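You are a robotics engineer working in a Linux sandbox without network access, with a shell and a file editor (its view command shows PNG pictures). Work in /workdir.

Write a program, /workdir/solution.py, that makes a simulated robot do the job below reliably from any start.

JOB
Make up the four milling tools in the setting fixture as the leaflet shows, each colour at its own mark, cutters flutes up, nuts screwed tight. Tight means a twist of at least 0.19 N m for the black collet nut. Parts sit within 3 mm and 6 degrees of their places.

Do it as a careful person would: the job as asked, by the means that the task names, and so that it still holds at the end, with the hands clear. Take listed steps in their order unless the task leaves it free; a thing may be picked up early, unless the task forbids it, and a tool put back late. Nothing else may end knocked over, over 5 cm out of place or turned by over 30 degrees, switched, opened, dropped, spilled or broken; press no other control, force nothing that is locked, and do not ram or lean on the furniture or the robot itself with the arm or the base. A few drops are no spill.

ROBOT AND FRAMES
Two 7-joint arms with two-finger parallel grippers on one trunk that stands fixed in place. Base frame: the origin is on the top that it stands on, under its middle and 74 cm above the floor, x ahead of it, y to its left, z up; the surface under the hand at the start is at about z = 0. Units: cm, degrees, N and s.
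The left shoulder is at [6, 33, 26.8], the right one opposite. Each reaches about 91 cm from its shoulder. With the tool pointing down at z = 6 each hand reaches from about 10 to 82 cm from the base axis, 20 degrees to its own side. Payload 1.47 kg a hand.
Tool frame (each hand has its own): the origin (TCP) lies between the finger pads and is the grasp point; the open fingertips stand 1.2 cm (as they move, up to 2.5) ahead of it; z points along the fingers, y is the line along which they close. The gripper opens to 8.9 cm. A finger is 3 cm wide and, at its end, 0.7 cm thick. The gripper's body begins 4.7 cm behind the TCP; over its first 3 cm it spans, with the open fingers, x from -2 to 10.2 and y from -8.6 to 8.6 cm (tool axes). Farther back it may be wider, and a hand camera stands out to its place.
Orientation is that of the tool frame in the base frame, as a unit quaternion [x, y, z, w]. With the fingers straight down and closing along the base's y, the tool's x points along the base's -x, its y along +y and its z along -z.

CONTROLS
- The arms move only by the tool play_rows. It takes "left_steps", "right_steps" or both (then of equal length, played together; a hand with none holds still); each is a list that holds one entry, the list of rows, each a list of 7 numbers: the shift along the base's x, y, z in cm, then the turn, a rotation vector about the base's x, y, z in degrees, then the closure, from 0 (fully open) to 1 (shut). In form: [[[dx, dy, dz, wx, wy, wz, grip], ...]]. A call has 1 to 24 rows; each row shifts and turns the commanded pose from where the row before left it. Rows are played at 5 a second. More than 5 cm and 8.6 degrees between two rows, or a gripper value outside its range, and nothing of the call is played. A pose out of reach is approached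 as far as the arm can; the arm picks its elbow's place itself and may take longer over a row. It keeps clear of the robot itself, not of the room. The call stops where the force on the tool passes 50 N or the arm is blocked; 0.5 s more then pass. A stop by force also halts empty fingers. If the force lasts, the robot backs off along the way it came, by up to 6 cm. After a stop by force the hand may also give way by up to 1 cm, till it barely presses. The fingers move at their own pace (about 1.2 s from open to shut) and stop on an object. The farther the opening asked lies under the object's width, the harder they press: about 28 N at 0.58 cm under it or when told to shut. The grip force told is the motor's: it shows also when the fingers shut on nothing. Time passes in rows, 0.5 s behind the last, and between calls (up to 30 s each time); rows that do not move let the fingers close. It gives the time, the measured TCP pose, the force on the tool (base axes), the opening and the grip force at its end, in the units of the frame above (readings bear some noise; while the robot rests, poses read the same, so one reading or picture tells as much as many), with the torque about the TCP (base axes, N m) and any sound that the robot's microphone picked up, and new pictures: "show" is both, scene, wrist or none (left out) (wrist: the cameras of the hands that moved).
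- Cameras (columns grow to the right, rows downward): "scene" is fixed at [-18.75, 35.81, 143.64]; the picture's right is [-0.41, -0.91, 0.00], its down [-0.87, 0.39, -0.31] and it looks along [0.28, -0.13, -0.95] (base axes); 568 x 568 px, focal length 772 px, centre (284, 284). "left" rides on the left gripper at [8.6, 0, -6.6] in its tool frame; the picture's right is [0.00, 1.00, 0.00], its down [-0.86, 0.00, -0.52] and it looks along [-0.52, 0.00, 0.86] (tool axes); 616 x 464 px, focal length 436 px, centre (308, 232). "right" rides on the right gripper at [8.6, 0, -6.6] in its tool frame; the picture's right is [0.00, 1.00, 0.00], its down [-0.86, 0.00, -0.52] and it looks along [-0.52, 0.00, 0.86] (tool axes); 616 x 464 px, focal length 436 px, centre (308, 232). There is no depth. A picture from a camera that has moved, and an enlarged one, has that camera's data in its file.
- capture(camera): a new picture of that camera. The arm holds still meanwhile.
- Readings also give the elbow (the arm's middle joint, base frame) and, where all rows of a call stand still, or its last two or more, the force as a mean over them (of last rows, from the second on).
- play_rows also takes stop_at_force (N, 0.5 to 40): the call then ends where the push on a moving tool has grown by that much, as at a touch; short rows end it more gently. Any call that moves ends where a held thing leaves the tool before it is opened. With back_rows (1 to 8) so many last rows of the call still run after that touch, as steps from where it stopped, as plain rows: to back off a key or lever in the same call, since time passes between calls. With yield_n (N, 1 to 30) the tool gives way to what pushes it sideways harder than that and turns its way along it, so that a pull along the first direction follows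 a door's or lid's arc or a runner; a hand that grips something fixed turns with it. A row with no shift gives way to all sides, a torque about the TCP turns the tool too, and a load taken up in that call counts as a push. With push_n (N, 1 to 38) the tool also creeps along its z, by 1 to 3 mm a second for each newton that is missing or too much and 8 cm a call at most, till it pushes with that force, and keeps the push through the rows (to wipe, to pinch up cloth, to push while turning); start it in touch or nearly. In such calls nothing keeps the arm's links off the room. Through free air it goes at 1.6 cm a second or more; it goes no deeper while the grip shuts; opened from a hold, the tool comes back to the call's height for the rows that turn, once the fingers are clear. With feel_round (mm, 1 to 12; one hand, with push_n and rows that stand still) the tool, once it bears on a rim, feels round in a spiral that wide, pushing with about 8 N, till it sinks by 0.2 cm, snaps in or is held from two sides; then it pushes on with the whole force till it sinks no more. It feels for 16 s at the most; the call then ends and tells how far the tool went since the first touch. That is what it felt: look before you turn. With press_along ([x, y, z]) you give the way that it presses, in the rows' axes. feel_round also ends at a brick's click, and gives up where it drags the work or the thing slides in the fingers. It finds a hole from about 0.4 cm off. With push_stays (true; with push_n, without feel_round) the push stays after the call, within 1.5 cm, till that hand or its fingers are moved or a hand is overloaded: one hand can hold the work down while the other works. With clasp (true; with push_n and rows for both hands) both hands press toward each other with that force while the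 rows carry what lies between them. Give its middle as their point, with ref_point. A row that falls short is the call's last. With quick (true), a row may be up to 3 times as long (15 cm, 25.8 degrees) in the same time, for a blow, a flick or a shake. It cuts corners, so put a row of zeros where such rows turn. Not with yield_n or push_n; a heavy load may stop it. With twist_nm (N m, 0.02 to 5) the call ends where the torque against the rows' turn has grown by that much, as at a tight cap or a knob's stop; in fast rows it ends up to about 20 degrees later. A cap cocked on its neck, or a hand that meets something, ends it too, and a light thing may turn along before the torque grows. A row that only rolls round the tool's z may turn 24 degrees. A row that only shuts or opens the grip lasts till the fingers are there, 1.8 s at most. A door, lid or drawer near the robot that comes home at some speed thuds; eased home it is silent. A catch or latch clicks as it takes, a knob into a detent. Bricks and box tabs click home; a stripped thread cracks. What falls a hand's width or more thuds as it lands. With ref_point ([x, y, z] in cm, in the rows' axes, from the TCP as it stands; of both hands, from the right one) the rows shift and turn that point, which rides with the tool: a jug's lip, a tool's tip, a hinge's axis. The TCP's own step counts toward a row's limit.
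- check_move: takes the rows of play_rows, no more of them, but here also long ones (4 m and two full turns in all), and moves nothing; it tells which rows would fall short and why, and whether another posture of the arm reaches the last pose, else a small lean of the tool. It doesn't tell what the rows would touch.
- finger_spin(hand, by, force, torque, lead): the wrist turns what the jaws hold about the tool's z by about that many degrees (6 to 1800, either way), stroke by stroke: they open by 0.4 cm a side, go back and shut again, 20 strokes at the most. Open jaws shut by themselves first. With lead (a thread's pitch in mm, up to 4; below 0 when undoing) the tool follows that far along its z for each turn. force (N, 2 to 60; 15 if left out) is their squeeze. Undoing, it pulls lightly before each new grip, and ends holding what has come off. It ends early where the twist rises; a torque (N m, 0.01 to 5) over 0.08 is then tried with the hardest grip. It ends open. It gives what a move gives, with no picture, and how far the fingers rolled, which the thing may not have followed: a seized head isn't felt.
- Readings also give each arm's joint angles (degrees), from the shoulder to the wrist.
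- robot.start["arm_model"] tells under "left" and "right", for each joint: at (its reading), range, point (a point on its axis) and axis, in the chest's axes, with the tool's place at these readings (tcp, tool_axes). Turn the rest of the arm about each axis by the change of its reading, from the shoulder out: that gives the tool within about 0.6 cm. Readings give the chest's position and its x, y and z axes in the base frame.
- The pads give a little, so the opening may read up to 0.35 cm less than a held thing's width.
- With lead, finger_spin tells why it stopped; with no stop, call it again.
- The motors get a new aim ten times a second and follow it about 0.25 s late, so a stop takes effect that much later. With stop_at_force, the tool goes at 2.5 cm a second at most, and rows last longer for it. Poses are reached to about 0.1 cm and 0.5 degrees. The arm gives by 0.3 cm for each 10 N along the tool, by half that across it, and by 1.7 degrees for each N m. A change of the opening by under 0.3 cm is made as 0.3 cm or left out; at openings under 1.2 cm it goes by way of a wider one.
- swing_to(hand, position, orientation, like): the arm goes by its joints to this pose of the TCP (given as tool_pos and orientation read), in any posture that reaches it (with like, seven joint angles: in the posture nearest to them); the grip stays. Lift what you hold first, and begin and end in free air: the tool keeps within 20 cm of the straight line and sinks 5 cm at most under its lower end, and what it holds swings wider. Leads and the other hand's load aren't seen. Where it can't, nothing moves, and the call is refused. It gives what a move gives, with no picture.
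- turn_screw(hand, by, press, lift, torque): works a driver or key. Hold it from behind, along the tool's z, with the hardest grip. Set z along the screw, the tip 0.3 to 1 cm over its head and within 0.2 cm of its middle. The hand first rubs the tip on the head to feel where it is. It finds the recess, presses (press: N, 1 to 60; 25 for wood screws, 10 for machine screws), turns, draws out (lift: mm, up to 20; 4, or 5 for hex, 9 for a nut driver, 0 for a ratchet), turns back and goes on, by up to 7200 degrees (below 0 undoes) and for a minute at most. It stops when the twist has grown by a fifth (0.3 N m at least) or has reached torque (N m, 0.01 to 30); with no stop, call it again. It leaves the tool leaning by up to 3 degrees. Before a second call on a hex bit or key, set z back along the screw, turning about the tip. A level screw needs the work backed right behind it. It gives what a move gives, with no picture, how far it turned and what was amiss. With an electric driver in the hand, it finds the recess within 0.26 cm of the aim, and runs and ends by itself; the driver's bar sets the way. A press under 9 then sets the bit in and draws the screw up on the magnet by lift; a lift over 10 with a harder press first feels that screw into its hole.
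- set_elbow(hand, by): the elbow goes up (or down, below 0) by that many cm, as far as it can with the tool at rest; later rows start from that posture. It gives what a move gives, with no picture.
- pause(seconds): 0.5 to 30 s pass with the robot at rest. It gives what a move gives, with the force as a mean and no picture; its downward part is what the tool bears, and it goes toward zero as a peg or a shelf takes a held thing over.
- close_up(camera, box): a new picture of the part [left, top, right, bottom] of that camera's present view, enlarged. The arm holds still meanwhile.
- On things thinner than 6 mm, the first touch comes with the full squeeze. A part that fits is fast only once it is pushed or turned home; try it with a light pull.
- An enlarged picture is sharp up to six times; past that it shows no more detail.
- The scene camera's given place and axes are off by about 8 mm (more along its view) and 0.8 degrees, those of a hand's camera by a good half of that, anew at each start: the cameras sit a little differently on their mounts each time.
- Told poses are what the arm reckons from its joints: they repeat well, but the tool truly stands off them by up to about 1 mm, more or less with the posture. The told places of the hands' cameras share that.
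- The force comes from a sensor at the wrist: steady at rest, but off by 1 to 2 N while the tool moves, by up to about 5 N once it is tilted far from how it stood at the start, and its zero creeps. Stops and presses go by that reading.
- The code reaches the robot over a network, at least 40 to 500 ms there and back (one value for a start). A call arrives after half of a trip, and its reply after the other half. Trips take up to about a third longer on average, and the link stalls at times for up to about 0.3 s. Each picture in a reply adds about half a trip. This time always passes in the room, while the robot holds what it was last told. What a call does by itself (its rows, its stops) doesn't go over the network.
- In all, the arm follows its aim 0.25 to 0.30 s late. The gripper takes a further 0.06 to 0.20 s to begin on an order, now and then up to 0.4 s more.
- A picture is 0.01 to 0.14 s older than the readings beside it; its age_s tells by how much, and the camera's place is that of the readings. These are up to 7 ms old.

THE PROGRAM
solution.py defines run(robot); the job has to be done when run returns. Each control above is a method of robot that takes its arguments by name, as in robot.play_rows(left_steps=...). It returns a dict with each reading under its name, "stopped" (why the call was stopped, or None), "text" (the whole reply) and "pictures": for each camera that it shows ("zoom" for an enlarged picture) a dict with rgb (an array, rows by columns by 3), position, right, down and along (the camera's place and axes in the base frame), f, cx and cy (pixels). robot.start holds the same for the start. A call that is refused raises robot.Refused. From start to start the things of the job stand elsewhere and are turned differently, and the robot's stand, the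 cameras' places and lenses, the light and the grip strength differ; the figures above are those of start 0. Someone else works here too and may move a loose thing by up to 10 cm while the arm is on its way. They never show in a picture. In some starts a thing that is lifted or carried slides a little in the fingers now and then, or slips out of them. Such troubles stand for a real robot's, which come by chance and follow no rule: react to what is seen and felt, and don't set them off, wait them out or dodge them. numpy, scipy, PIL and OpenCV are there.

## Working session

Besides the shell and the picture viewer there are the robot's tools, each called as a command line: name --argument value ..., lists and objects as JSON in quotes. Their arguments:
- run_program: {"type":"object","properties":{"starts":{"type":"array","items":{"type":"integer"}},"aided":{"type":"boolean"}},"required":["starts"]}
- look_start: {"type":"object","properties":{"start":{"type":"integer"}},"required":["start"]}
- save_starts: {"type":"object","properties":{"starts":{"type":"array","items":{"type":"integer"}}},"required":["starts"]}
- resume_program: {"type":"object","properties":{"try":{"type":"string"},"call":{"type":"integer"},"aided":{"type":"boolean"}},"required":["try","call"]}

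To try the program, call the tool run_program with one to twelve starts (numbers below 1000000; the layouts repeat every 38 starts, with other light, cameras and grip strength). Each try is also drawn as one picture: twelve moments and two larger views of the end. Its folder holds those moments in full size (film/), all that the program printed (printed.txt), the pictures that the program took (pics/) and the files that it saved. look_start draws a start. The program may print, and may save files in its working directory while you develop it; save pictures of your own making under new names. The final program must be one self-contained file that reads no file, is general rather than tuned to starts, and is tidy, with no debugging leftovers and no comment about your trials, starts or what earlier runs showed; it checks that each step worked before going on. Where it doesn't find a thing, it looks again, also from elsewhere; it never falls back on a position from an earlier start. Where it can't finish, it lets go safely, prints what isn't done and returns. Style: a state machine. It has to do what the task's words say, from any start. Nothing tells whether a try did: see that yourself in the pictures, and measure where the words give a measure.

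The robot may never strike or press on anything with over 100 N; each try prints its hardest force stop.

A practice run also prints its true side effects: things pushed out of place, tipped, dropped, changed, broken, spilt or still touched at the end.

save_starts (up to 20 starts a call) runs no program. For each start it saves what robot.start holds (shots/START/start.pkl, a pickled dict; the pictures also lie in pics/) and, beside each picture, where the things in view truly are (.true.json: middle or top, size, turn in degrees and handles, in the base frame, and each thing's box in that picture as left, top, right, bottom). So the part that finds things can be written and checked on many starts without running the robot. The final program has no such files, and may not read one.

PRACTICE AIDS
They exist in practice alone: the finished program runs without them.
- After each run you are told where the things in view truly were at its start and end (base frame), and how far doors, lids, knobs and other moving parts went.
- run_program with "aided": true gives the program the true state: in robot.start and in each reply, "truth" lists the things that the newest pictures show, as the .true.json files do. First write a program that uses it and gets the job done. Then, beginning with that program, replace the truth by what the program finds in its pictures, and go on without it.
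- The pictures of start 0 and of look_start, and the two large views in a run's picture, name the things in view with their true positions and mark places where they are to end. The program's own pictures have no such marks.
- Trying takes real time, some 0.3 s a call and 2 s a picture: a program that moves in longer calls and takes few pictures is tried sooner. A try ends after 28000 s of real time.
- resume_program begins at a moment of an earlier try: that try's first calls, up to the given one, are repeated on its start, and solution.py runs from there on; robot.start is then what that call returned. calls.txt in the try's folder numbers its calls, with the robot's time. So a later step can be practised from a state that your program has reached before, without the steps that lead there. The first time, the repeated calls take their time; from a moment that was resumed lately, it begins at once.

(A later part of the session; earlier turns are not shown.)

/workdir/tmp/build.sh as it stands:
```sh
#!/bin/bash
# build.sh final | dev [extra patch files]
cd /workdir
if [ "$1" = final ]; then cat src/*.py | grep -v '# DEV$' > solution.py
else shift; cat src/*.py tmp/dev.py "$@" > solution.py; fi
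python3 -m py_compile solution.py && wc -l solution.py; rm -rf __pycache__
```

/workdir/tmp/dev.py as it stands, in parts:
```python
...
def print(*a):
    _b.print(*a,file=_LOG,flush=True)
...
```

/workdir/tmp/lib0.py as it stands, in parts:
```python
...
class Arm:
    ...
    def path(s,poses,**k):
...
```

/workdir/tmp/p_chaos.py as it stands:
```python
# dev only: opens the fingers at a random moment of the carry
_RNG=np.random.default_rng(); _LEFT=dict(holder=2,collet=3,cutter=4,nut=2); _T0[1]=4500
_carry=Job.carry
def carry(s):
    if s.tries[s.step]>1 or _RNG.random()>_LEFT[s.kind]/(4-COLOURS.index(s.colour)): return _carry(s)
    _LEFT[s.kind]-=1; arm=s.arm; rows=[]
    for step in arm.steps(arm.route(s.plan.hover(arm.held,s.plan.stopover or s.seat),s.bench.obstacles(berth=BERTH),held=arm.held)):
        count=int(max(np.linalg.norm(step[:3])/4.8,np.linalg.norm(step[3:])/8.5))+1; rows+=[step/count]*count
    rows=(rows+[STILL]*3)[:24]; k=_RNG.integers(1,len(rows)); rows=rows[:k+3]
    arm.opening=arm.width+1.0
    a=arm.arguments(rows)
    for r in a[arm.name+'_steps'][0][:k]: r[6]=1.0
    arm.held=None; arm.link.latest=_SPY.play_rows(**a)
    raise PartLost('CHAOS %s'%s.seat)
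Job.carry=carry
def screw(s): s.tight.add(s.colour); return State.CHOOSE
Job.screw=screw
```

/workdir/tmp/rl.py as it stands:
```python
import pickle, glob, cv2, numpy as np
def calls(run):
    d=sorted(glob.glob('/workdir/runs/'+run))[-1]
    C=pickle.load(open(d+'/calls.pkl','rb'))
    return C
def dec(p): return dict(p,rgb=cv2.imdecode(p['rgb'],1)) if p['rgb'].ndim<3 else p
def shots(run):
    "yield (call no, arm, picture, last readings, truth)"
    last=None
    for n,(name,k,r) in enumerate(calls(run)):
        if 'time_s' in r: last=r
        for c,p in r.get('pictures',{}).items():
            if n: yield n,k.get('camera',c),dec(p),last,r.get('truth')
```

```bash
cd /workdir/tmp; cat > endchk.py <<'E'
"last true place of every part, from the aided replies"
from rl import *
import sys,glob,os
for d in sorted(glob.glob('../runs/'+sys.argv[1])):
    C=calls(os.path.basename(d)); T={}; nuts={}
    for _,_,r in C:
        for t in r.get('truth') or []:
            if t['name'].endswith('nut'):
                if 12<t['centre'][2]<14: nuts[round(t['centre'][1]/2+.01)]=t['centre'][2]
            else: T[t['name']]=t
    z={'holder':6.8,'collet':12.3,'cutter':14.6}
    bad=[(n,t['centre']) for n,t in T.items() if n.split()[-1] in z and abs(t['centre'][2]-z[n.split()[-1]])>0.11]
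    print(d[-8:],list(nuts.values()),bad)
E
python3 endchk.py '044_start3[01][34]'; cd ..; awk '/#424 /,/#446 /' runs/044_start306/log.txt | grep -v check_move | sed 's/ Tz [^ ]*//; s/ j [^ ]*//' | cut -c1-120
```

```text
start304 [13.0, 13.0, 13.0, 13.0] []
start313 [13.0, 13.0, 13.0, 13.0] []
start314 [13.0, 13.0, 13.0, 13.0] []
  #424 20 r 1118.5 13.1,-6.35,40.62 yp -153.7,-19.8 F -0.5,0.3,0.3 w 8.88 0.1
  #426 24 r 1125.0 26.74,-10.61,51.11 yp 34.5,-20.1 F -0.1,-0.2,0.1 w 8.88 0.1
  #427 13 r 1128.7 36.8,-14.3,47.16 yp -63.5,-20.3 F -0.5,0,0.4 w 8.88 0.0
  #428 16 r 1132.8 36.77,-14.31,40.55 yp -63.5,-20.3 F -0.5,0,0.2 w 8.88 0.1
  #429 19 r 1138.0 24.97,-65.92,38.02 yp -30.0,0.5 F -0.6,0.1,0.6 w 8.88 0.0
 station [-0.13 -0.07  0.  ] [0.77]
 station [-0.25  0.3   0.  ] [0.01]
 held black nut [0.35 0.29 0.  ] [0.71 0.47 0.  ] [-0.04  0.02  0.09] 1.6 [28.89  1.66 22.01] 2.0
  #430 3 l 1142.6 29.11,0.13,22.75 yp -84.0,-81.5 F -0.6,-0.1,-0.8 w 4.08 26.9
  #431 2 l 1143.9 29.09,0.15,21.83 yp -84.0,-81.2 F -0.2,-0.3,-0.9 w 4.08 27.1
 STATE INSERT nut blue
  #432 12 l 1147.2 29.17,0.07,19.29 yp -83.4,-80.7 F -0.4,-0.3,-0.9 w 4.08 27.4
  #433 15 l 1151.3 29.12,0.12,13.39 yp -84.0,-81.4 F -0.1,-0.9,0.6 w 4.08 26.6 stopped in row 15 (left hand): the force 
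  #434 2 l 1152.6 29.12,0.12,13.39 yp -84.0,-81.4 F -0.1,-0.8,0.4 w 4.08 26.3
 proud 0.05 True
 STATE RELEASE nut blue
  #435 1 l 1154.3 29.11,0.12,13.38 yp -84.4,-81.4 F -0.3,-0.2,0.4 w 6.12 0.0
  #436 8 l 1156.9 29.11,0.1,24.16 yp -84.5,-81.4 F -0.5,-0.1,0 w 6.12 0.1
 seated black nut 0.03 [-0.05  0.13  1.2 ] 0.7
release: the black nut is not seen in its place
  #437 capture scene 
 truth black collet nut [29.0, 28.5, 13.0] 177.0 0
 truth black collet nut [29.0, 1.5, 13.5] -67.0 0
 truth black collet nut [29.0, 19.5, 13.0] -40.0 0
 truth black collet nut [29.0, 10.5, 13.0] -153.0 0
 STATE RECOVER nut blue
  #438 1 l 1159.4 29.12,0.1,24.15 yp -84.4,-81.4 F -0.4,0,0 w 8.12 0.0
  #439 3 l 1160.9 29.14,0.08,25.48 yp -84.5,-81.4 F -0.5,-0.2,0.1 w 8.12 0.1
 STATE CHOOSE nut blue
 STATE SEARCH nut blue
  #440 23 l 1166.7 24.92,65.96,38.09 yp 29.9,-0.1 F -0.7,0.1,0.6 w 8.12 0.0
  #442 24 l 1173.0 25.37,4.68,29.39 yp -165.6,0.3 F -0.5,0,0.2 w 8.88 0.2
  #443 3 l 1174.5 24.21,0.93,29.08 yp -173.7,0.4 F -0.6,0.4,0.7 w 8.88 0.0
  #445 12 l 1178.5 28.6,-3.27,29.04 yp -94.2,0.0 F -0.8,0.3,0.4 w 8.88 0.0
```

```bash
cd /workdir; awk '/#378 /,/#424 /' runs/044_start306/log.txt | grep -v "^  #" | cut -c1-150 | head -40; grep " plan black" runs/044_start306/log.txt | cut -c1-150
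```

```text
 tight 1069 0.34
 seated black nut 0.81 [-0.03  0.03 -0.46] 0.3
 STATE CHOOSE nut green
 STATE APPROACH nut blue
 plan black nut [21.02 -3.45  2.14] 90 0.0 left cost 9.9 hold 1.3 w 2.7 [-161.  -10.    0.] [ 90. -10.   0.] [11. 59.  2.]  
 locate black nut 0.58 [0.04 0.04 0.  ]
 STATE GRASP nut blue
 locate black nut 0.57 [-0.04 -0.04  0.  ]
 STATE CARRY nut blue
 STATE LAY_DOWN nut blue
 STATE CHOOSE nut blue
 STATE SEARCH nut blue
 examine black nut [11.19 59.61  2.07] 90 [0.87 0.82 0.78 0.76]
 STATE APPROACH nut blue
 plan black nut [12.49 59.57  2.08] 90 0.0 left cost 4.9 hold 1.3 w 4.2 [-2. 10.  0.] [-84. -80.   0.] None  
 locate black nut 0.7 [0.04 0.04 0.  ]
 STATE GRASP nut blue
 locate black nut 0.73 [-0.04 -0.04  0.  ]
 STATE CARRY nut blue
 firm 0.35
 STATE INSPECT nut blue
 plan black nut [18.57 -4.6  -0.  ] 0 0.0 left cost 0.1 hold 1.3 w 4.2 [-147.   -0.    0.] [-86.   0.   0.] None  
 plan black nut [ 14.13 -12.67  -0.  ] 0 0.0 right cost 1.1 hold 1.3 w 4.2 [113. -10.   0.] [126. -10.   0.] None  
 plan black nut [ 15.08 -23.06  -0.  ] 0 0.0 right cost 4.0 hold 1.3 w 4.2 [ 63. -30.   0.] [-54. -30.   0.] None  
 plan black nut [ 23.7  -36.55  -0.  ] 0 0.0 right cost 2.1 hold 1.3 w 4.2 [-26. -20.   0.] [ 47. -20.   0.] None  
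 plan black nut [21.02 -3.45  2.14] 90 0.0 left cost 9.9 hold 1.3 w 2.7 [-161.  -10.    0.] [ 90. -10.   0.] [11. 59.  2.]  
 plan black nut [12.49 59.57  2.08] 90 0.0 left cost 4.9 hold 1.3 w 4.2 [-2. 10.  0.] [-84. -80.   0.] None  
```

run_program --starts '[319,321,322,323,325,326,327,328,329,330,331,333]' --aided true

```text
start 319: the program ran to its end; ended at 1030 s after 420 calls; force stops 0; side effects: none; picture: runs/045_start319/film.png
truly, at the start (base frame, cm): red tool holder middle [33.3, 56.2, 6.8], turned -82.0 degrees; red collet middle [34.3, -18.6, 2.3], turned -93.0 degrees; red milling cutter middle [43.2, -27.3, 4.8], turned -108.0 degrees; yellow tool holder middle [24.7, 58.8, 6.8], turned -147.0 degrees; yellow collet middle [33.6, -29.4, 2.3], turned -93.0 degrees; yellow milling cutter middle [46.6, -17.0, 4.8], turned -108.0 degrees; green tool holder middle [30.7, 47.6, 6.8], turned -37.0 degrees; green collet middle [34.6, -13.3, 2.3], turned -93.0 degrees; green milling cutter middle [44.9, -22.2, 4.8], turned -108.0 degrees; blue tool holder middle [22.1, 50.2, 6.8], turned -97.0 degrees; blue collet middle [33.9, -24.0, 2.3], turned -93.0 degrees; blue milling cutter middle [48.3, -11.9, 4.8], turned -108.0 degrees; black collet nut middle [11.5, 0.9, 1.3], turned 128.0 degrees; black collet nut middle [19.0, -8.4, 1.3], turned 124.0 degrees; black collet nut middle [14.4, -19.7, 1.3], turned 127.0 degrees; black collet nut middle [20.4, -29.0, 1.3], turned 102.0 degrees
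truly, at the end (base frame, cm): red tool holder middle [29.0, 28.5, 6.8], turned -91.0 degrees; red collet middle [29.0, 28.5, 12.3], turned -44.0 degrees; red milling cutter middle [29.0, 28.5, 14.6], turned -65.0 degrees; yellow tool holder middle [29.0, 19.5, 6.8], turned 89.0 degrees; yellow collet middle [29.0, 19.5, 12.3], turned -35.0 degrees; yellow milling cutter middle [29.0, 19.5, 14.6], turned -65.0 degrees; green tool holder middle [29.0, 10.5, 6.8], turned -91.0 degrees; green collet middle [29.0, 10.5, 12.3], turned -82.0 degrees; green milling cutter middle [29.0, 10.5, 14.6], turned -63.0 degrees; blue tool holder middle [29.0, 1.5, 6.8], turned 89.0 degrees; blue collet middle [29.0, 1.5, 12.3], turned -87.0 degrees; blue milling cutter middle [29.1, 1.5, 14.6], turned -118.0 degrees; black collet nut middle [29.0, 28.5, 13.0], turned -153.0 degrees; black collet nut middle [29.0, 19.5, 13.0], turned 166.0 degrees; black collet nut middle [29.0, 10.5, 13.0], turned 115.0 degrees; black collet nut middle [29.0, 1.5, 13.0], turned 111.0 degrees
All four tools are made up.
REAL 917 CPU 33

start 321: the program ran to its end; ended at 892 s after 405 calls; force stops 0; side effects: none; picture: runs/045_start321/film.png
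truly, at the start (base frame, cm): red tool holder middle [42.2, 48.8, 6.8], turned -48.0 degrees; red collet middle [34.9, -31.6, 2.3], turned -91.0 degrees; red milling cutter middle [43.9, -38.7, 4.8], turned -92.0 degrees; yellow tool holder middle [33.6, 46.1, 6.8], turned -113.0 degrees; yellow collet middle [34.8, -42.4, 2.3], turned -91.0 degrees; yellow milling cutter middle [44.3, -27.9, 4.8], turned -92.0 degrees; green tool holder middle [44.9, 40.2, 6.8], turned -3.0 degrees; green collet middle [35.0, -26.2, 2.3], turned -91.0 degrees; green milling cutter middle [44.1, -33.3, 4.8], turned -92.0 degrees; blue tool holder middle [36.3, 37.5, 6.8], turned -63.0 degrees; blue collet middle [34.9, -37.0, 2.3], turned -91.0 degrees; blue milling cutter middle [44.6, -22.6, 4.8], turned -92.0 degrees; black collet nut middle [17.4, -17.7, 1.3], turned 79.0 degrees; black collet nut middle [16.6, -26.7, 1.3], turned 84.0 degrees; black collet nut middle [28.0, -33.7, 1.3], turned 81.0 degrees; black collet nut middle [19.3, -42.2, 1.3], turned 109.0 degrees
truly, at the end (base frame, cm): red tool holder middle [29.0, 18.5, 6.8], turned -91.0 degrees; red milling cutter middle [29.0, 18.4, 14.6], turned -18.0 degrees; yellow tool holder middle [29.0, 9.6, 6.8], turned 89.0 degrees; yellow collet middle [29.0, 9.6, 12.3], turned -11.0 degrees; yellow milling cutter middle [29.0, 9.6, 14.6], turned -39.0 degrees; green tool holder middle [29.0, 0.5, 6.8], turned -91.0 degrees; green collet middle [29.0, 0.5, 12.3], turned -85.0 degrees; green milling cutter middle [29.0, 0.5, 14.6], turned -37.0 degrees; blue tool holder middle [29.0, -8.5, 6.8], turned -91.0 degrees; blue collet middle [29.0, -8.5, 12.3], turned -32.0 degrees; blue milling cutter middle [29.0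, -8.5, 14.6], turned -62.0 degrees; black collet nut middle [29.0, 18.5, 13.0], turned 106.0 degrees; black collet nut middle [29.0, 9.6, 13.0], turned -170.0 degrees; black collet nut middle [29.0, 0.5, 13.0], turned 138.0 degrees; black collet nut middle [29.0, -8.5, 13.0], turned -173.0 degrees; holder stand middle [39.3, 43.1, 3.9], turned -73.0 degrees
All four tools are made up.
REAL 884 CPU 34

start 322: the program ran to its end; ended at 996 s after 415 calls; force stops 0; side effects: none; picture: runs/045_start322/film.png
truly, at the start (base frame, cm): red tool holder middle [30.3, 42.6, 6.8], turned -69.0 degrees; red collet middle [32.4, -30.1, 2.3], turned -91.0 degrees; red milling cutter middle [41.5, -27.5, 4.8], turned -94.0 degrees; yellow tool holder middle [21.3, 43.2, 6.8], turned -134.0 degrees; yellow collet middle [32.2, -40.9, 2.3], turned -91.0 degrees; yellow milling cutter middle [42.4, -16.7, 4.8], turned -94.0 degrees; green tool holder middle [29.7, 33.7, 6.8], turned -24.0 degrees; green collet middle [32.5, -24.7, 2.3], turned -91.0 degrees; green milling cutter middle [42.0, -22.1, 4.8], turned -94.0 degrees; blue tool holder middle [20.7, 34.2, 6.8], turned -84.0 degrees; blue collet middle [32.3, -35.5, 2.3], turned -91.0 degrees; blue milling cutter middle [42.8, -11.3, 4.8], turned -94.0 degrees; black collet nut middle [21.9, -19.1, 1.3], turned 78.0 degrees; black collet nut middle [11.3, -19.5, 1.3], turned 115.0 degrees; black collet nut middle [16.6, -37.8, 1.3], turned 112.0 degrees; black collet nut middle [24.9, -47.5, 1.3], turned 60.0 degrees
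truly, at the end (base frame, cm): red tool holder middle [29.0, 18.5, 6.8], turned -91.0 degrees; red collet middle [29.0, 18.4, 12.3], turned -32.0 degrees; red milling cutter middle [29.0, 18.4, 14.6], turned -38.0 degrees; yellow tool holder middle [29.0, 9.5, 6.8], turned 89.0 degrees; yellow collet middle [29.0, 9.5, 12.3], turned -13.0 degrees; yellow milling cutter middle [29.0, 9.5, 14.6], turned -87.0 degrees; green tool holder middle [29.0, 0.5, 6.8], turned -91.0 degrees; green milling cutter middle [28.9, 0.6, 14.6], turned -93.0 degrees; blue tool holder middle [29.0, -8.5, 6.8], turned -91.0 degrees; blue milling cutter middle [29.0, -8.5, 14.6], turned -105.0 degrees; black collet nut middle [29.0, 18.5, 13.0], turned 122.0 degrees; black collet nut middle [29.0, 9.5, 13.0], turned 156.0 degrees; black collet nut middle [29.0, 0.5, 13.0], turned 137.0 degrees; black collet nut middle [29.0, -8.5, 13.0], turned 148.0 degrees; holder stand middle [25.5, 38.4, 3.9], turned -94.0 degrees
All four tools are made up.
REAL 949 CPU 32

start 323: the program ran to its end; ended at 1102 s after 414 calls; force stops 0; side effects: none; picture: runs/045_start323/film.png
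truly, at the start (base frame, cm): red tool holder middle [26.3, 57.7, 6.8], turned -54.0 degrees; red milling cutter middle [50.3, -28.4, 4.8], turned -76.0 degrees; yellow tool holder middle [17.4, 55.9, 6.8], turned -119.0 degrees; yellow milling cutter middle [47.6, -17.9, 4.8], turned -76.0 degrees; green tool holder middle [28.0, 48.9, 6.8], turned -9.0 degrees; green milling cutter middle [49.0, -23.2, 4.8], turned -76.0 degrees; blue tool holder middle [19.2, 47.1, 6.8], turned -69.0 degrees; blue milling cutter middle [46.3, -12.7, 4.8], turned -76.0 degrees; black collet nut middle [11.9, -1.9, 1.3], turned 111.0 degrees; black collet nut middle [11.4, -15.1, 1.3], turned 78.0 degrees; black collet nut middle [25.5, -25.2, 1.3], turned 88.0 degrees; black collet nut middle [22.3, -19.2, 1.3], turned 91.0 degrees; holder stand middle [22.7, 52.4, 3.9], turned -79.0 degrees; leaflet middle [52.9, 22.6, 13.3], turned -88.0 degrees; cutter block middle [48.3, -20.6, 1.4], turned -76.0 degrees
truly, at the end (base frame, cm): red tool holder middle [29.0, 28.5, 6.8], turned -91.0 degrees; red collet middle [29.0, 28.5, 12.3], turned -45.0 degrees; red milling cutter middle [29.0, 28.5, 14.6], turned -13.0 degrees; yellow tool holder middle [29.0, 19.5, 6.8], turned 89.0 degrees; yellow collet middle [28.9, 19.5, 12.3], turned -61.0 degrees; yellow milling cutter middle [28.9, 19.4, 14.6], turned -30.0 degrees; green tool holder middle [29.0, 10.5, 6.8], turned -91.0 degrees; green collet middle [29.0, 10.5, 12.3], turned -82.0 degrees; green milling cutter middle [29.0, 10.5, 14.6], turned -27.0 degrees; blue tool holder middle [29.0, 1.5, 6.8], turned 89.0 degrees; blue collet middle [29.0, 1.4, 12.3], turned -86.0 degrees; blue milling cutter middle [29.0, 1.4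, 14.6], turned -83.0 degrees; black collet nut middle [29.0, 28.5, 13.0], turned -174.0 degrees; black collet nut middle [29.0, 19.5, 13.0], turned -46.0 degrees; black collet nut middle [29.0, 10.5, 13.0], turned 119.0 degrees; holder stand middle [22.7, 52.4, 3.9], turned -79.0 degrees
All four tools are made up.
REAL 940 CPU 30

start 325: the program ran to its end; ended at 1254 s after 558 calls; force stops 0; side effects: none; picture: runs/045_start325/film.png
truly, at the start (base frame, cm): red tool holder middle [31.5, 43.9, 6.8], turned -58.0 degrees; red collet middle [32.8, -27.4, 2.3], turned -89.0 degrees; red milling cutter middle [42.5, -41.0, 4.8], turned -83.0 degrees; yellow tool holder middle [22.5, 42.8, 6.8], turned -123.0 degrees; yellow collet middle [33.0, -38.2, 2.3], turned -89.0 degrees; yellow milling cutter middle [41.3, -30.2, 4.8], turned -83.0 degrees; green tool holder middle [32.6, 34.9, 6.8], turned -13.0 degrees; green collet middle [32.7, -22.0, 2.3], turned -89.0 degrees; green milling cutter middle [41.9, -35.6, 4.8], turned -83.0 degrees; blue tool holder middle [23.6, 33.8, 6.8], turned -73.0 degrees; blue collet middle [32.9, -32.8, 2.3], turned -89.0 degrees; blue milling cutter middle [40.6, -24.9, 4.8], turned -83.0 degrees; black collet nut middle [25.6, -28.7, 1.3], turned 86.0 degrees; black collet nut middle [23.7, -43.6, 1.3], turned 126.0 degrees; leaflet middle [53.8, 10.0, 13.3], turned -95.0 degrees; holder stand middle [27.5, 38.8, 3.9], turned -83.0 degrees
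truly, at the end (base frame, cm): red tool holder middle [29.0, 18.5, 6.8], turned -91.0 degrees; red collet middle [29.0, 18.5, 12.3], turned -34.0 degrees; red milling cutter middle [28.9, 18.5, 14.6], turned -6.0 degrees; yellow tool holder middle [29.0, 9.5, 6.8], turned 89.0 degrees; yellow collet middle [29.0, 9.5, 12.3], turned -17.0 degrees; yellow milling cutter middle [29.0, 9.5, 14.6], turned -28.0 degrees; green tool holder middle [29.0, 0.5, 6.8], turned -91.0 degrees; green collet middle [29.0, 0.5, 12.3], turned -80.0 degrees; green milling cutter middle [29.0, 0.5, 14.6], turned -24.0 degrees; blue tool holder middle [29.0, -8.5, 6.8], turned -91.0 degrees; blue collet middle [29.0, -8.5, 12.3], turned -42.0 degrees; blue milling cutter middle [29.0, -8.5, 14.6], turned -51.0 degrees; black collet nut middle [29.0, -8.5, 13.0], turned 118.0 degrees; black collet nut middle [29.0, 18.5, 13.0], turned 98.0 degrees; black collet nut middle [29.0, 9.5, 13.0], turned -151.0 degrees; black collet nut middle [29.0, 0.5, 13.0], turned -147.0 degrees
carry: the black nut has left the fingers
carry: the black nut has left the fingers
All four tools are made up.
REAL 1126 CPU 83

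start 326: the program ran to its end; ended at 1013 s after 409 calls; force stops 0; side effects: none; picture: runs/045_start326/film.png
truly, at the start (base frame, cm): red tool holder middle [51.6, 52.0, 6.8], turned -86.0 degrees; red collet middle [31.4, -16.1, 2.3], turned -84.0 degrees; red milling cutter middle [40.7, -29.4, 4.8], turned -106.0 degrees; yellow tool holder middle [43.2, 55.2, 6.8], turned -151.0 degrees; yellow collet middle [32.6, -26.8, 2.3], turned -84.0 degrees; yellow milling cutter middle [43.7, -19.1, 4.8], turned -106.0 degrees; green tool holder middle [48.5, 43.6, 6.8], turned -41.0 degrees; green collet middle [30.9, -10.7, 2.3], turned -84.0 degrees; green milling cutter middle [42.2, -24.2, 4.8], turned -106.0 degrees; blue tool holder middle [40.0, 46.8, 6.8], turned -101.0 degrees; blue collet middle [32.0, -21.5, 2.3], turned -84.0 degrees; blue milling cutter middle [45.2, -13.9, 4.8], turned -106.0 degrees; black collet nut middle [19.4, -4.9, 1.3], turned 105.0 degrees; black collet nut middle [12.2, -7.4, 1.3], turned 78.0 degrees; black collet nut middle [13.8, -22.5, 1.3], turned 120.0 degrees; black collet nut middle [19.6, -33.6, 1.3], turned 88.0 degrees
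truly, at the end (base frame, cm): red tool holder middle [29.0, 28.5, 6.8], turned -91.0 degrees; red collet middle [29.0, 28.4, 12.3], turned -31.0 degrees; red milling cutter middle [28.9, 28.4, 14.6], turned -58.0 degrees; yellow tool holder middle [29.0, 19.5, 6.8], turned 89.0 degrees; yellow collet middle [29.0, 19.4, 12.3], turned -50.0 degrees; yellow milling cutter middle [29.0, 19.4, 14.6], turned -84.0 degrees; green tool holder middle [29.0, 10.5, 6.8], turned -91.0 degrees; green collet middle [29.0, 10.5, 12.3], turned -69.0 degrees; green milling cutter middle [29.0, 10.4, 14.6], turned -58.0 degrees; blue tool holder middle [29.0, 1.5, 6.8], turned 89.0 degrees; blue milling cutter middle [29.0, 1.5, 14.6], turned -112.0 degrees; black collet nut middle [29.0, 28.5, 13.0], turned 162.0 degrees; black collet nut middle [29.0, 19.5, 13.0], turned 71.0 degrees; black collet nut middle [29.0, 10.5, 13.0], turned 129.0 degrees; black collet nut middle [29.0, 1.5, 13.0], turned 116.0 degrees; holder stand middle [45.8, 49.4, 3.9], turned -111.0 degrees
All four tools are made up.
REAL 910 CPU 34

start 327: the program ran to its end; ended at 944 s after 409 calls; force stops 0; side effects: none; picture: runs/045_start327/film.png
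truly, at the start (base frame, cm): red tool holder middle [36.3, 56.4, 6.8], turned -41.0 degrees; red collet middle [32.6, -18.3, 2.3], turned -98.0 degrees; red milling cutter middle [50.7, -30.0, 4.8], turned -82.0 degrees; yellow tool holder middle [28.1, 52.8, 6.8], turned -106.0 degrees; yellow collet middle [31.2, -29.0, 2.3], turned -98.0 degrees; yellow milling cutter middle [49.2, -19.3, 4.8], turned -82.0 degrees; green tool holder middle [40.0, 48.1, 6.8], turned 4.0 degrees; green collet middle [33.3, -13.0, 2.3], turned -98.0 degrees; green milling cutter middle [50.0, -24.7, 4.8], turned -82.0 degrees; blue tool holder middle [31.7, 44.5, 6.8], turned -56.0 degrees; blue collet middle [31.9, -23.7, 2.3], turned -98.0 degrees; blue milling cutter middle [48.5, -14.0, 4.8], turned -82.0 degrees; black collet nut middle [24.3, -15.8, 1.3], turned 74.0 degrees; leaflet middle [57.3, 23.3, 13.3], turned -91.0 degrees; holder stand middle [34.0, 50.4, 3.9], turned -66.0 degrees; cutter block middle [49.6, -22.0, 1.4], turned -82.0 degrees
truly, at the end (base frame, cm): red tool holder middle [29.0, 28.5, 6.8], turned -91.0 degrees; red collet middle [29.0, 28.6, 12.3], turned -47.0 degrees; red milling cutter middle [29.0, 28.6, 14.6], turned -16.0 degrees; yellow tool holder middle [29.0, 19.5, 6.8], turned 89.0 degrees; yellow collet middle [29.0, 19.6, 12.3], turned -62.0 degrees; yellow milling cutter middle [28.9, 19.6, 14.6], turned -35.0 degrees; green tool holder middle [29.0, 10.5, 6.8], turned -91.0 degrees; green collet middle [29.0, 10.5, 12.3], turned -83.0 degrees; green milling cutter middle [29.0, 10.5, 14.6], turned -32.0 degrees; blue tool holder middle [29.0, 1.5, 6.8], turned -91.0 degrees; black collet nut middle [29.0, 28.5, 13.0],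 turned 141.0 degrees; black collet nut middle [29.0, 19.5, 13.0], turned 74.0 degrees; black collet nut middle [29.0, 1.5, 13.0], turned 63.0 degrees; black collet nut middle [29.0, 10.5, 13.0], turned 98.0 degrees; holder stand middle [34.0, 50.4, 3.9], turned -66.0 degrees
All four tools are made up.
REAL 845 CPU 30

start 328: the program ran to its end; ended at 1111 s after 412 calls; force stops 0; side effects: none; picture: runs/045_start328/film.png
truly, at the start (base frame, cm): red tool holder middle [49.4, 51.6, 6.8], turned -78.0 degrees; red collet middle [31.8, -20.6, 2.3], turned -98.0 degrees; red milling cutter middle [51.8, -27.1, 4.8], turned -66.0 degrees; yellow tool holder middle [40.6, 53.6, 6.8], turned -143.0 degrees; yellow collet middle [30.2, -31.3, 2.3], turned -98.0 degrees; yellow milling cutter middle [47.4, -17.2, 4.8], turned -66.0 degrees; green tool holder middle [47.4, 42.8, 6.8], turned -33.0 degrees; green collet middle [32.6, -15.3, 2.3], turned -98.0 degrees; green milling cutter middle [49.6, -22.1, 4.8], turned -66.0 degrees; blue tool holder middle [38.6, 44.8, 6.8], turned -93.0 degrees; blue collet middle [31.0, -26.0, 2.3], turned -98.0 degrees; blue milling cutter middle [45.1, -12.3, 4.8], turned -66.0 degrees; black collet nut middle [18.1, -2.0, 1.3], turned 87.0 degrees; black collet nut middle [10.2, -17.7, 1.3], turned 73.0 degrees; black collet nut middle [22.4, -19.5, 1.3], turned 88.0 degrees; black collet nut middle [19.4, -29.4, 1.3], turned 117.0 degrees
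truly, at the end (base frame, cm): red tool holder middle [29.0, 28.5, 6.8], turned -91.0 degrees; red collet middle [29.0, 28.5, 12.3], turned -46.0 degrees; red milling cutter middle [29.0, 28.5, 14.6], turned -6.0 degrees; yellow tool holder middle [29.0, 19.5, 6.8], turned 89.0 degrees; yellow milling cutter middle [29.0, 19.6, 14.6], turned -48.0 degrees; green tool holder middle [29.0, 10.5, 6.8], turned -91.0 degrees; green milling cutter middle [29.0, 10.6, 14.6], turned -20.0 degrees; blue tool holder middle [29.0, 1.5, 6.8], turned 89.0 degrees; blue milling cutter middle [29.0, 1.6, 14.6], turned -72.0 degrees; black collet nut middle [29.0, 28.5, 13.0], turned 163.0 degrees; black collet nut middle [29.0, 10.5, 13.0], turned 27.0 degrees; black collet nut middle [29.0, 19.5, 13.0], turned 103.0 degrees; black collet nut middle [29.0, 1.5, 13.0], turned 132.0 degrees; holder stand middle [44.0, 48.2, 3.9], turned -103.0 degrees
All four tools are made up.
REAL 991 CPU 33

start 329: the program ran to its end; ended at 1368 s after 585 calls; force stops 0; side effects: none; picture: runs/045_start329/film.png
truly, at the start (base frame, cm): red tool holder middle [38.7, 56.8, 6.8], turned -83.0 degrees; red collet middle [26.2, -17.5, 2.3], turned -88.0 degrees; red milling cutter middle [40.2, -18.4, 4.8], turned -70.0 degrees; yellow tool holder middle [30.1, 59.7, 6.8], turned -148.0 degrees; yellow collet middle [26.6, -28.3, 2.3], turned -88.0 degrees; yellow milling cutter middle [36.5, -8.3, 4.8], turned -70.0 degrees; green tool holder middle [35.9, 48.3, 6.8], turned -38.0 degrees; green collet middle [26.0, -12.1, 2.3], turned -88.0 degrees; green milling cutter middle [38.3, -13.4, 4.8], turned -70.0 degrees; blue tool holder middle [27.3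, 51.1, 6.8], turned -98.0 degrees; blue collet middle [26.4, -22.9, 2.3], turned -88.0 degrees; blue milling cutter middle [34.6, -3.2, 4.8], turned -70.0 degrees; black collet nut middle [10.7, -5.3, 1.3], turned 106.0 degrees; black collet nut middle [8.8, -14.2, 1.3], turned 94.0 degrees; black collet nut middle [17.5, -19.1, 1.3], turned 117.0 degrees; black collet nut middle [10.0, -21.9, 1.3], turned 102.0 degrees
truly, at the end (base frame, cm): red tool holder middle [24.0, 33.5, 6.8], turned -91.0 degrees; red collet middle [24.0, 33.5, 12.3], turned -19.0 degrees; red milling cutter middle [24.0, 33.5, 14.6], turned -14.0 degrees; yellow tool holder middle [24.0, 24.5, 6.8], turned 89.0 degrees; yellow collet middle [24.0, 24.6, 12.3], turned -47.0 degrees; yellow milling cutter middle [24.0, 24.6, 14.6], turned -43.0 degrees; green tool holder middle [24.0, 15.5, 6.8], turned -91.0 degrees; green collet middle [24.0, 15.5, 12.3], turned 133.0 degrees; black collet nut middle [24.0, 33.5, 13.0], turned -177.0 degrees; black collet nut middle [24.0, 24.5, 13.0], turned 2.0 degrees; holder stand middle [33.0, 54.1, 3.9], turned -108.0 degrees
grasp: the blue holder has left the fingers
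grasp: the blue holder has left the fingers
carry: the green collet has left the fingers
release: the red cutter is not seen in its place
All four tools are made up.
REAL 1288 CPU 105

start 330: the program ran to its end; ended at 1040 s after 450 calls; force stops 0; side effects: none; picture: runs/045_start330/film.png
truly, at the start (base frame, cm): red tool holder middle [37.5, 47.1, 6.8], turned -76.0 degrees; yellow tool holder middle [28.7, 48.8, 6.8], turned -141.0 degrees; yellow collet middle [31.3, -37.3, 2.3], turned -88.0 degrees; yellow milling cutter middle [40.8, -24.0, 4.8], turned -76.0 degrees; green tool holder middle [35.8, 38.2, 6.8], turned -31.0 degrees; green collet middle [30.6, -21.1, 2.3], turned -88.0 degrees; green milling cutter middle [42.1, -29.2, 4.8], turned -76.0 degrees; blue tool holder middle [27.0, 39.9, 6.8], turned -91.0 degrees; blue collet middle [31.0, -31.9, 2.3], turned -88.0 degrees; blue milling cutter middle [39.5, -18.7, 4.8], turned -76.0 degrees; black collet nut middle [13.1, -19.9, 1.3], turned 99.0 degrees; black collet nut middle [18.1, -28.2, 1.3], turned 94.0 degrees; black collet nut middle [23.5, -34.4, 1.3], turned 92.0 degrees; black collet nut middle [28.9, -45.1, 1.3], turned 76.0 degrees; holder stand middle [32.3, 43.5, 3.9], turned -101.0 degrees; leaflet middle [58.6, -0.3, 13.3], turned -92.0 degrees
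truly, at the end (base frame, cm): red tool holder middle [29.0, 18.6, 6.8], turned -91.0 degrees; red milling cutter middle [29.0, 18.6, 14.6], turned -9.0 degrees; yellow tool holder middle [29.0, 9.5, 6.8], turned 89.0 degrees; yellow collet middle [29.0, 9.5, 12.3], turned -15.0 degrees; yellow milling cutter middle [29.0, 9.4, 14.6], turned -59.0 degrees; green tool holder middle [29.0, 0.5, 6.8], turned -91.0 degrees; green collet middle [29.0, 0.5, 12.3], turned -77.0 degrees; green milling cutter middle [29.0, 0.4, 14.6], turned -27.0 degrees; blue tool holder middle [29.0, -8.5, 6.8], turned 89.0 degrees; blue collet middle [29.0, -8.5, 12.3], turned -45.0 degrees; blue milling cutter middle [29.0, -8.5, 14.6], turned -83.0 degrees; black collet nut middle [29.0, 18.6, 13.0], turned 110.0 degrees; black collet nut middle [29.0, 9.5, 13.0], turned -122.0 degrees; black collet nut middle [29.0, 0.5, 13.0], turned 155.0 degrees; black collet nut middle [29.0, -8.5, 13.0], turned 143.0 degrees; holder stand middle [32.2, 43.5, 3.9], turned -101.0 degrees
approach: the black nut is no longer where it was
All four tools are made up.
REAL 925 CPU 45

start 331: the program ran to its end; ended at 1037 s after 407 calls; force stops 0; side effects: none; picture: runs/045_start331/film.png
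truly, at the start (base frame, cm): red tool holder middle [30.1, 53.6, 6.8], turned -45.0 degrees; red collet middle [31.7, -20.7, 2.3], turned -94.0 degrees; red milling cutter middle [42.3, -28.0, 4.8], turned -114.0 degrees; yellow collet middle [30.9, -31.4, 2.3], turned -94.0 degrees; yellow milling cutter middle [46.7, -18.1, 4.8], turned -114.0 degrees; green tool holder middle [33.1, 45.1, 6.8], turned 0.0 degrees; green collet middle [32.0, -15.3, 2.3], turned -94.0 degrees; green milling cutter middle [44.5, -23.0, 4.8], turned -114.0 degrees; blue tool holder middle [24.6, 42.1, 6.8], turned -60.0 degrees; blue collet middle [31.3, -26.0, 2.3], turned -94.0 degrees; blue milling cutter middle [48.9, -13.2, 4.8], turned -114.0 degrees; black collet nut middle [13.8, -8.0, 1.3], turned 98.0 degrees; black collet nut middle [20.7, -11.0, 1.3], turned 100.0 degrees; black collet nut middle [15.2, -21.3, 1.3], turned 63.0 degrees; black collet nut middle [17.5, -32.1, 1.3], turned 78.0 degrees; leaflet middle [56.5, 16.4, 13.3], turned -81.0 degrees
truly, at the end (base frame, cm): red tool holder middle [29.0, 28.5, 6.8], turned -91.0 degrees; red collet middle [29.0, 28.5, 12.3], turned -40.0 degrees; red milling cutter middle [29.0, 28.5, 14.6], turned -68.0 degrees; yellow tool holder middle [29.0, 19.5, 6.8], turned 89.0 degrees; yellow collet middle [29.0, 19.5, 12.3], turned -31.0 degrees; yellow milling cutter middle [29.0, 19.5, 14.6], turned -69.0 degrees; green tool holder middle [29.0, 10.5, 6.8], turned -91.0 degrees; green collet middle [29.0, 10.5, 12.3], turned -81.0 degrees; green milling cutter middle [29.0, 10.5, 14.6], turned -69.0 degrees; blue tool holder middle [29.0, 1.5, 6.8], turned -91.0 degrees; blue milling cutter middle [29.0, 1.5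, 14.6], turned -123.0 degrees; black collet nut middle [29.0, 28.5, 13.0], turned 152.0 degrees; black collet nut middle [29.0, 19.5, 13.0], turned 147.0 degrees; black collet nut middle [29.0, 10.5, 13.0], turned 59.0 degrees; black collet nut middle [29.0, 1.5, 13.0], turned 54.0 degrees; holder stand middle [27.4, 47.8, 3.9], turned -71.0 degrees
All four tools are made up.
REAL 905 CPU 31

start 333: the program ran to its end; ended at 893 s after 396 calls; force stops 0; side effects: none; picture: runs/045_start333/film.png
truly, at the start (base frame, cm): red tool holder middle [38.3, 48.9, 6.8], turned -36.0 degrees; red collet middle [32.0, -29.8, 2.3], turned -78.0 degrees; red milling cutter middle [50.0, -36.7, 4.8], turned -107.0 degrees; yellow tool holder middle [30.4, 44.6, 6.8], turned -101.0 degrees; yellow collet middle [34.3, -40.3, 2.3], turned -78.0 degrees; yellow milling cutter middle [53.2, -26.4, 4.8], turned -107.0 degrees; green tool holder middle [42.7, 41.0, 6.8], turned 9.0 degrees; green collet middle [30.8, -24.5, 2.3], turned -78.0 degrees; green milling cutter middle [51.6, -31.6, 4.8], turned -107.0 degrees; blue tool holder middle [34.8, 36.7, 6.8], turned -51.0 degrees; blue collet middle [33.1, -35.0, 2.3], turned -78.0 degrees; blue milling cutter middle [54.9, -21.2, 4.8], turned -107.0 degrees; black collet nut middle [22.8, -35.8, 1.3], turned 74.0 degrees; black collet nut middle [29.0, -47.2, 1.3], turned 100.0 degrees; leaflet middle [50.0, 7.3, 13.3], turned -94.0 degrees; holder stand middle [36.6, 42.8, 3.9], turned -61.0 degrees
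truly, at the end (base frame, cm): red tool holder middle [29.0, 18.5, 6.8], turned -91.0 degrees; red collet middle [29.0, 18.5, 12.3], turned -19.0 degrees; red milling cutter middle [29.0, 18.6, 14.6], turned -38.0 degrees; yellow tool holder middle [29.0, 9.6, 6.8], turned 89.0 degrees; yellow collet middle [29.1, 9.6, 12.3], turned -2.0 degrees; yellow milling cutter middle [29.1, 9.6, 14.6], turned -56.0 degrees; green tool holder middle [29.0, 0.6, 6.8], turned -91.0 degrees; green milling cutter middle [29.0, 0.5, 14.6], turned -56.0 degrees; blue tool holder middle [29.0, -8.5, 6.8], turned -91.0 degrees; blue milling cutter middle [29.1, -8.5, 14.6], turned -46.0 degrees; black collet nut middle [29.0, 18.5, 13.0], turned 114.0 degrees; black collet nut middle [29.0, 9.6, 13.0], turned 107.0 degrees; black collet nut middle [29.0, 0.6, 13.0], turned 144.0 degrees; black collet nut middle [29.0, -8.5, 13.0], turned 161.0 degrees; holder stand middle [36.5, 42.8, 3.9], turned -61.0 degrees
All four tools are made up.
REAL 832 CPU 30
```

```bash
cd /workdir; python3 tmp/sm.py '045_*' 300; cd tmp; python3 endchk.py '045_*'
```

```text
== 045_start319
#154 rcut i pr0.0
#420; swings; 3
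== 045_start321
#203 bcut pr3.3 i pr-0.0
#405; swings; 3
== 045_start322
#415; swings; 3
== 045_start323
#414; swings; 4
== 045_start325
#213 rnut #227 !carry: has left the fingers L1 h1.3 w4.2 p-10>-10 i pr0.1
#404 bnut #432 !carry: has left the fingers L22 h1.3 w4.5 p-20b-7>lay L6 h1.3 w4.2 p51>-40 i pr0.1
#558; swings; 4; #232 blocked
== 045_start326
#140 bcol i pr0.1
#409; swings; 2
== 045_start327
#409; swings; 4
== 045_start328
#158 rcut i pr0.1
#412; swings; 4
== 045_start329
#80 bhol #89 !grasp: has left the fingers (27,51,7 t0) L0 h9.5 w3.6 p-0>-0 #116 !grasp: has left the fingers (27,51,7 t0) L0 h9.5 w3.6 p-0>-0 #143 !grasp: has left the fingers (27,51,7 t0) L0 h9.5 w3.6 p-0>-0 i pr0.9
#213 gcol #222 !carry: has left the fingers L12 h3.3 w6.9 p-0>lay L7 h3.3 w2.5 p13>-70 i pr0.9
#304 rcut i pr0.1 #327 !release: is not seen in its place (24,34,15 t0)
#377 rnut i pr0.5
#585; swings; 4
== 045_start330
#99 rcol i pr0.0
#152 bcol i pr-0.0
#186 ycut i pr0.0
#376 bnut #379 !approach: is no longer where it was R2 h1.3 w4.2 p-20>-20 pr0.0
#450; swings; 2
== 045_start331
#407; swings; 2
== 045_start333
#396; swings; 2
start319 [13.0, 13.0, 13.0, 13.0] []
start321 [13.0, 13.0, 13.0, 13.0] []
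start322 [13.0, 13.0, 13.0, 13.0] []
start323 [13.0, 13.0, 13.0, 13.0] []
start325 [13.0, 13.0, 13.0, 13.0] []
start326 [13.0, 13.0, 13.0, 13.0] []
start327 [13.0, 13.0, 13.0, 13.0] []
start328 [13.0, 13.0, 13.0, 13.0] []
start329 [13.0, 13.0, 13.0, 13.0] []
start330 [13.0, 13.0, 13.0, 13.0] []
start331 [13.0, 13.0, 13.0, 13.0] []
start333 [13.0, 13.0, 13.0, 13.0] []
```

```bash
cd /workdir; awk '/#226 /,/#236 /' runs/045_start325/log.txt | cut -c1-290; awk '/#227 /,/#320 /' runs/045_start325/log.txt | grep -v "^  #" | cut -c1-150 | head -24; echo; awk '/#324 /,/#330 /' runs/045_start329/log.txt | cut -c1-150
```

```text
  #226 19 l 543.0 20.24,-19.63,21.78 yp -89.9,19.9 F -0.3,0.1,-0.8 Tz 0.0 w 1.15 0.8 j 43,3,31,122,6,36,-21 stopped in row 5 (left hand): the held thing left the tool; the commanded pose is now the measured one
  #227 2 l 544.0 20.26,-19.64,21.76 yp -89.9,19.9 F -0.3,0,-0.4 Tz 0.0 w 0.0 19.5 j 43,4,31,122,6,36,-21
carry: the black nut has left the fingers
  #228 capture scene 
 truth black collet nut [27.7, -19.6, 1.3] 77.0 180
 truth black collet nut [25.6, -28.7, 1.3] 86.0 0
 truth black collet nut [18.9, -28.8, 1.3] 99.0 0
 truth black collet nut [23.7, -43.6, 1.3] 126.0 0
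 STATE RECOVER nut red
  #229 1 l 545.4 20.26,-19.64,21.75 yp -89.9,19.8 F -0.4,0.1,-0.4 Tz 0.0 w 2.0 0.1 j 43,4,31,122,6,36,-21
  #230 4 l 546.9 20.21,-19.61,25.59 yp -89.9,19.9 F -0.2,0.1,-0.4 Tz 0.0 w 2.0 0.0 j 42,1,31,118,8,42,-22
 STATE CHOOSE nut red
 STATE SEARCH nut red
  #231 check_move  every row is in reach
  #232 9 l 548.4 21.91,-20.5,27.37 yp -73.4,16.8 F -0.2,0,-0.5 Tz -0.01 w 8.87 0.1 j 43,4,31,111,-3,49,2 stopped in row 4 (left hand): the arm was blocked (arm near the other arm); the commanded pose is now the measured one
  #233 check_move  left hand would fall short: row 1, 2, 3, 4, 5, 6, 7, 8, 9, 10 (row 1: the arm would meet the other arm; short by 0.5 cm and 7.0 degrees; another posture of the arm reaches the last pose)
  #234 24 l 554.1 27.59,36.89,33.98 yp -8.9,6.4 F -0.2,0.3,-0.9 Tz -0.01 w 8.87 0.1 j 9,-59,-11,142,-9,90,-7
  #235 12 l 557.1 24.94,65.98,38.02 yp 29.9,0.0 F 0.1,0.6,-0.7 Tz -0.01 w 8.87 0.1 j -2,-28,-43,110,-19,91,-12
  #236 1 l 557.9 24.9,65.97,37.99 yp 29.9,0.1 F -0.1,0,-0.5 Tz -0.02 w 8.87 0.1 j -2,-28,-43,110,-19,91,-12
carry: the black nut has left the fingers
 truth black collet nut [27.7, -19.6, 1.3] 77.0 180
 truth black collet nut [25.6, -28.7, 1.3] 86.0 0
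 truth black collet nut [18.9, -28.8, 1.3] 99.0 0
 truth black collet nut [23.7, -43.6, 1.3] 126.0 0
 STATE RECOVER nut red
 STATE CHOOSE nut red
 STATE SEARCH nut red
 leaflet [ 48.5  10.4 -20.1] 0.15 0.35
 leads [ 20. -20.  22.] 3.6@28,-20,2 3.6@28,-20,2 3.5@28,-20,2 3.3@27,-20,3
 examine black nut [ 27.67 -19.64   1.34] 180 [0.84 0.82 0.79 0.74]
 STATE APPROACH nut red
 plan black nut [ 25.51 -28.85  -0.  ] 0 0.0 left cost 1.1 hold 1.3 w 4.2 [  3. -10.   0.] [ 43. -10.   0.] None  
 locate black nut 0.74 [-0.05  0.15  0.  ]
 STATE GRASP nut red
 locate black nut 0.73 [-0.05  0.05 -0.  ]
 STATE CARRY nut red
 firm 0.26
 STATE INSPECT nut red
 station [-0.02 -0.03  0.  ] [0.79]
 station [-0.02 -0.07  0.  ] [0.79]
 station [-0.02 -0.03  0.  ] [0.79]
 station [-0.05 -0.11 -0.  ] [0.8]
 held black nut [0.26 0.26 0.09] [0.7  0.37 0.4 ] [ 0.09  0.03 -0.18] 0.8 [29.08 18.47 22.02] 0.7

  #324 8 l 788.4 23.78,33.54,18.45 yp 1.6,0.7 F -0.4,-0.1,0.7 Tz 0.0 w 0.61 27.5 j -17,-69,12,170,12,79,-13 stopped in row 8 (left hand): the force on
  #325 2 l 789.5 23.79,33.54,18.45 yp 1.6,0.6 F -0.2,-0.2,0.4 Tz 0.0 w 0.61 26.8 j -17,-69,12,170,12,79,-13
 proud 0.13 True
 STATE RELEASE cutter red
  #326 1 l 790.8 23.8,33.55,18.45 yp 1.6,0.3 F -0.4,0.1,0.2 Tz -0.01 w 2.58 0.2 j -17,-68,12,170,12,79,-13
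  #327 5 l 792.5 23.75,33.59,24.1 yp 1.6,0.3 F -0.5,-0.1,-0.1 Tz -0.01 w 2.58 0.0 j -18,-67,10,160,10,87,-13
 seated red cutter 0.33 [-0.08  0.    0.08] 0.4
release: the red cutter is not seen in its place
  #328 capture scene 
 truth red milling cutter [23.9, 33.5, 14.6] -12.0 0
 STATE RECOVER cutter red
  #329 1 l 794.2 23.75,33.58,24.09 yp 1.6,0.6 F -0.3,0.1,-0.1 Tz -0.01 w 4.59 0.0 j -18,-68,10,160,10,87,-13
  #330 3 l 795.4 23.76,33.61,25.5 yp 1.6,0.6 F -0.4,-0.1,-0.2 Tz 0.0 w 4.59 0.1 j -18,-67,9,158,9,88,-13
```

```bash
cd /workdir; tmp/build.sh final >/dev/null; cp solution.py tmp/final_v4.py; cp -r src tmp/src_v4; tmp/build.sh dev tmp/p_chaos.py
```

```text
2256 solution.py
```

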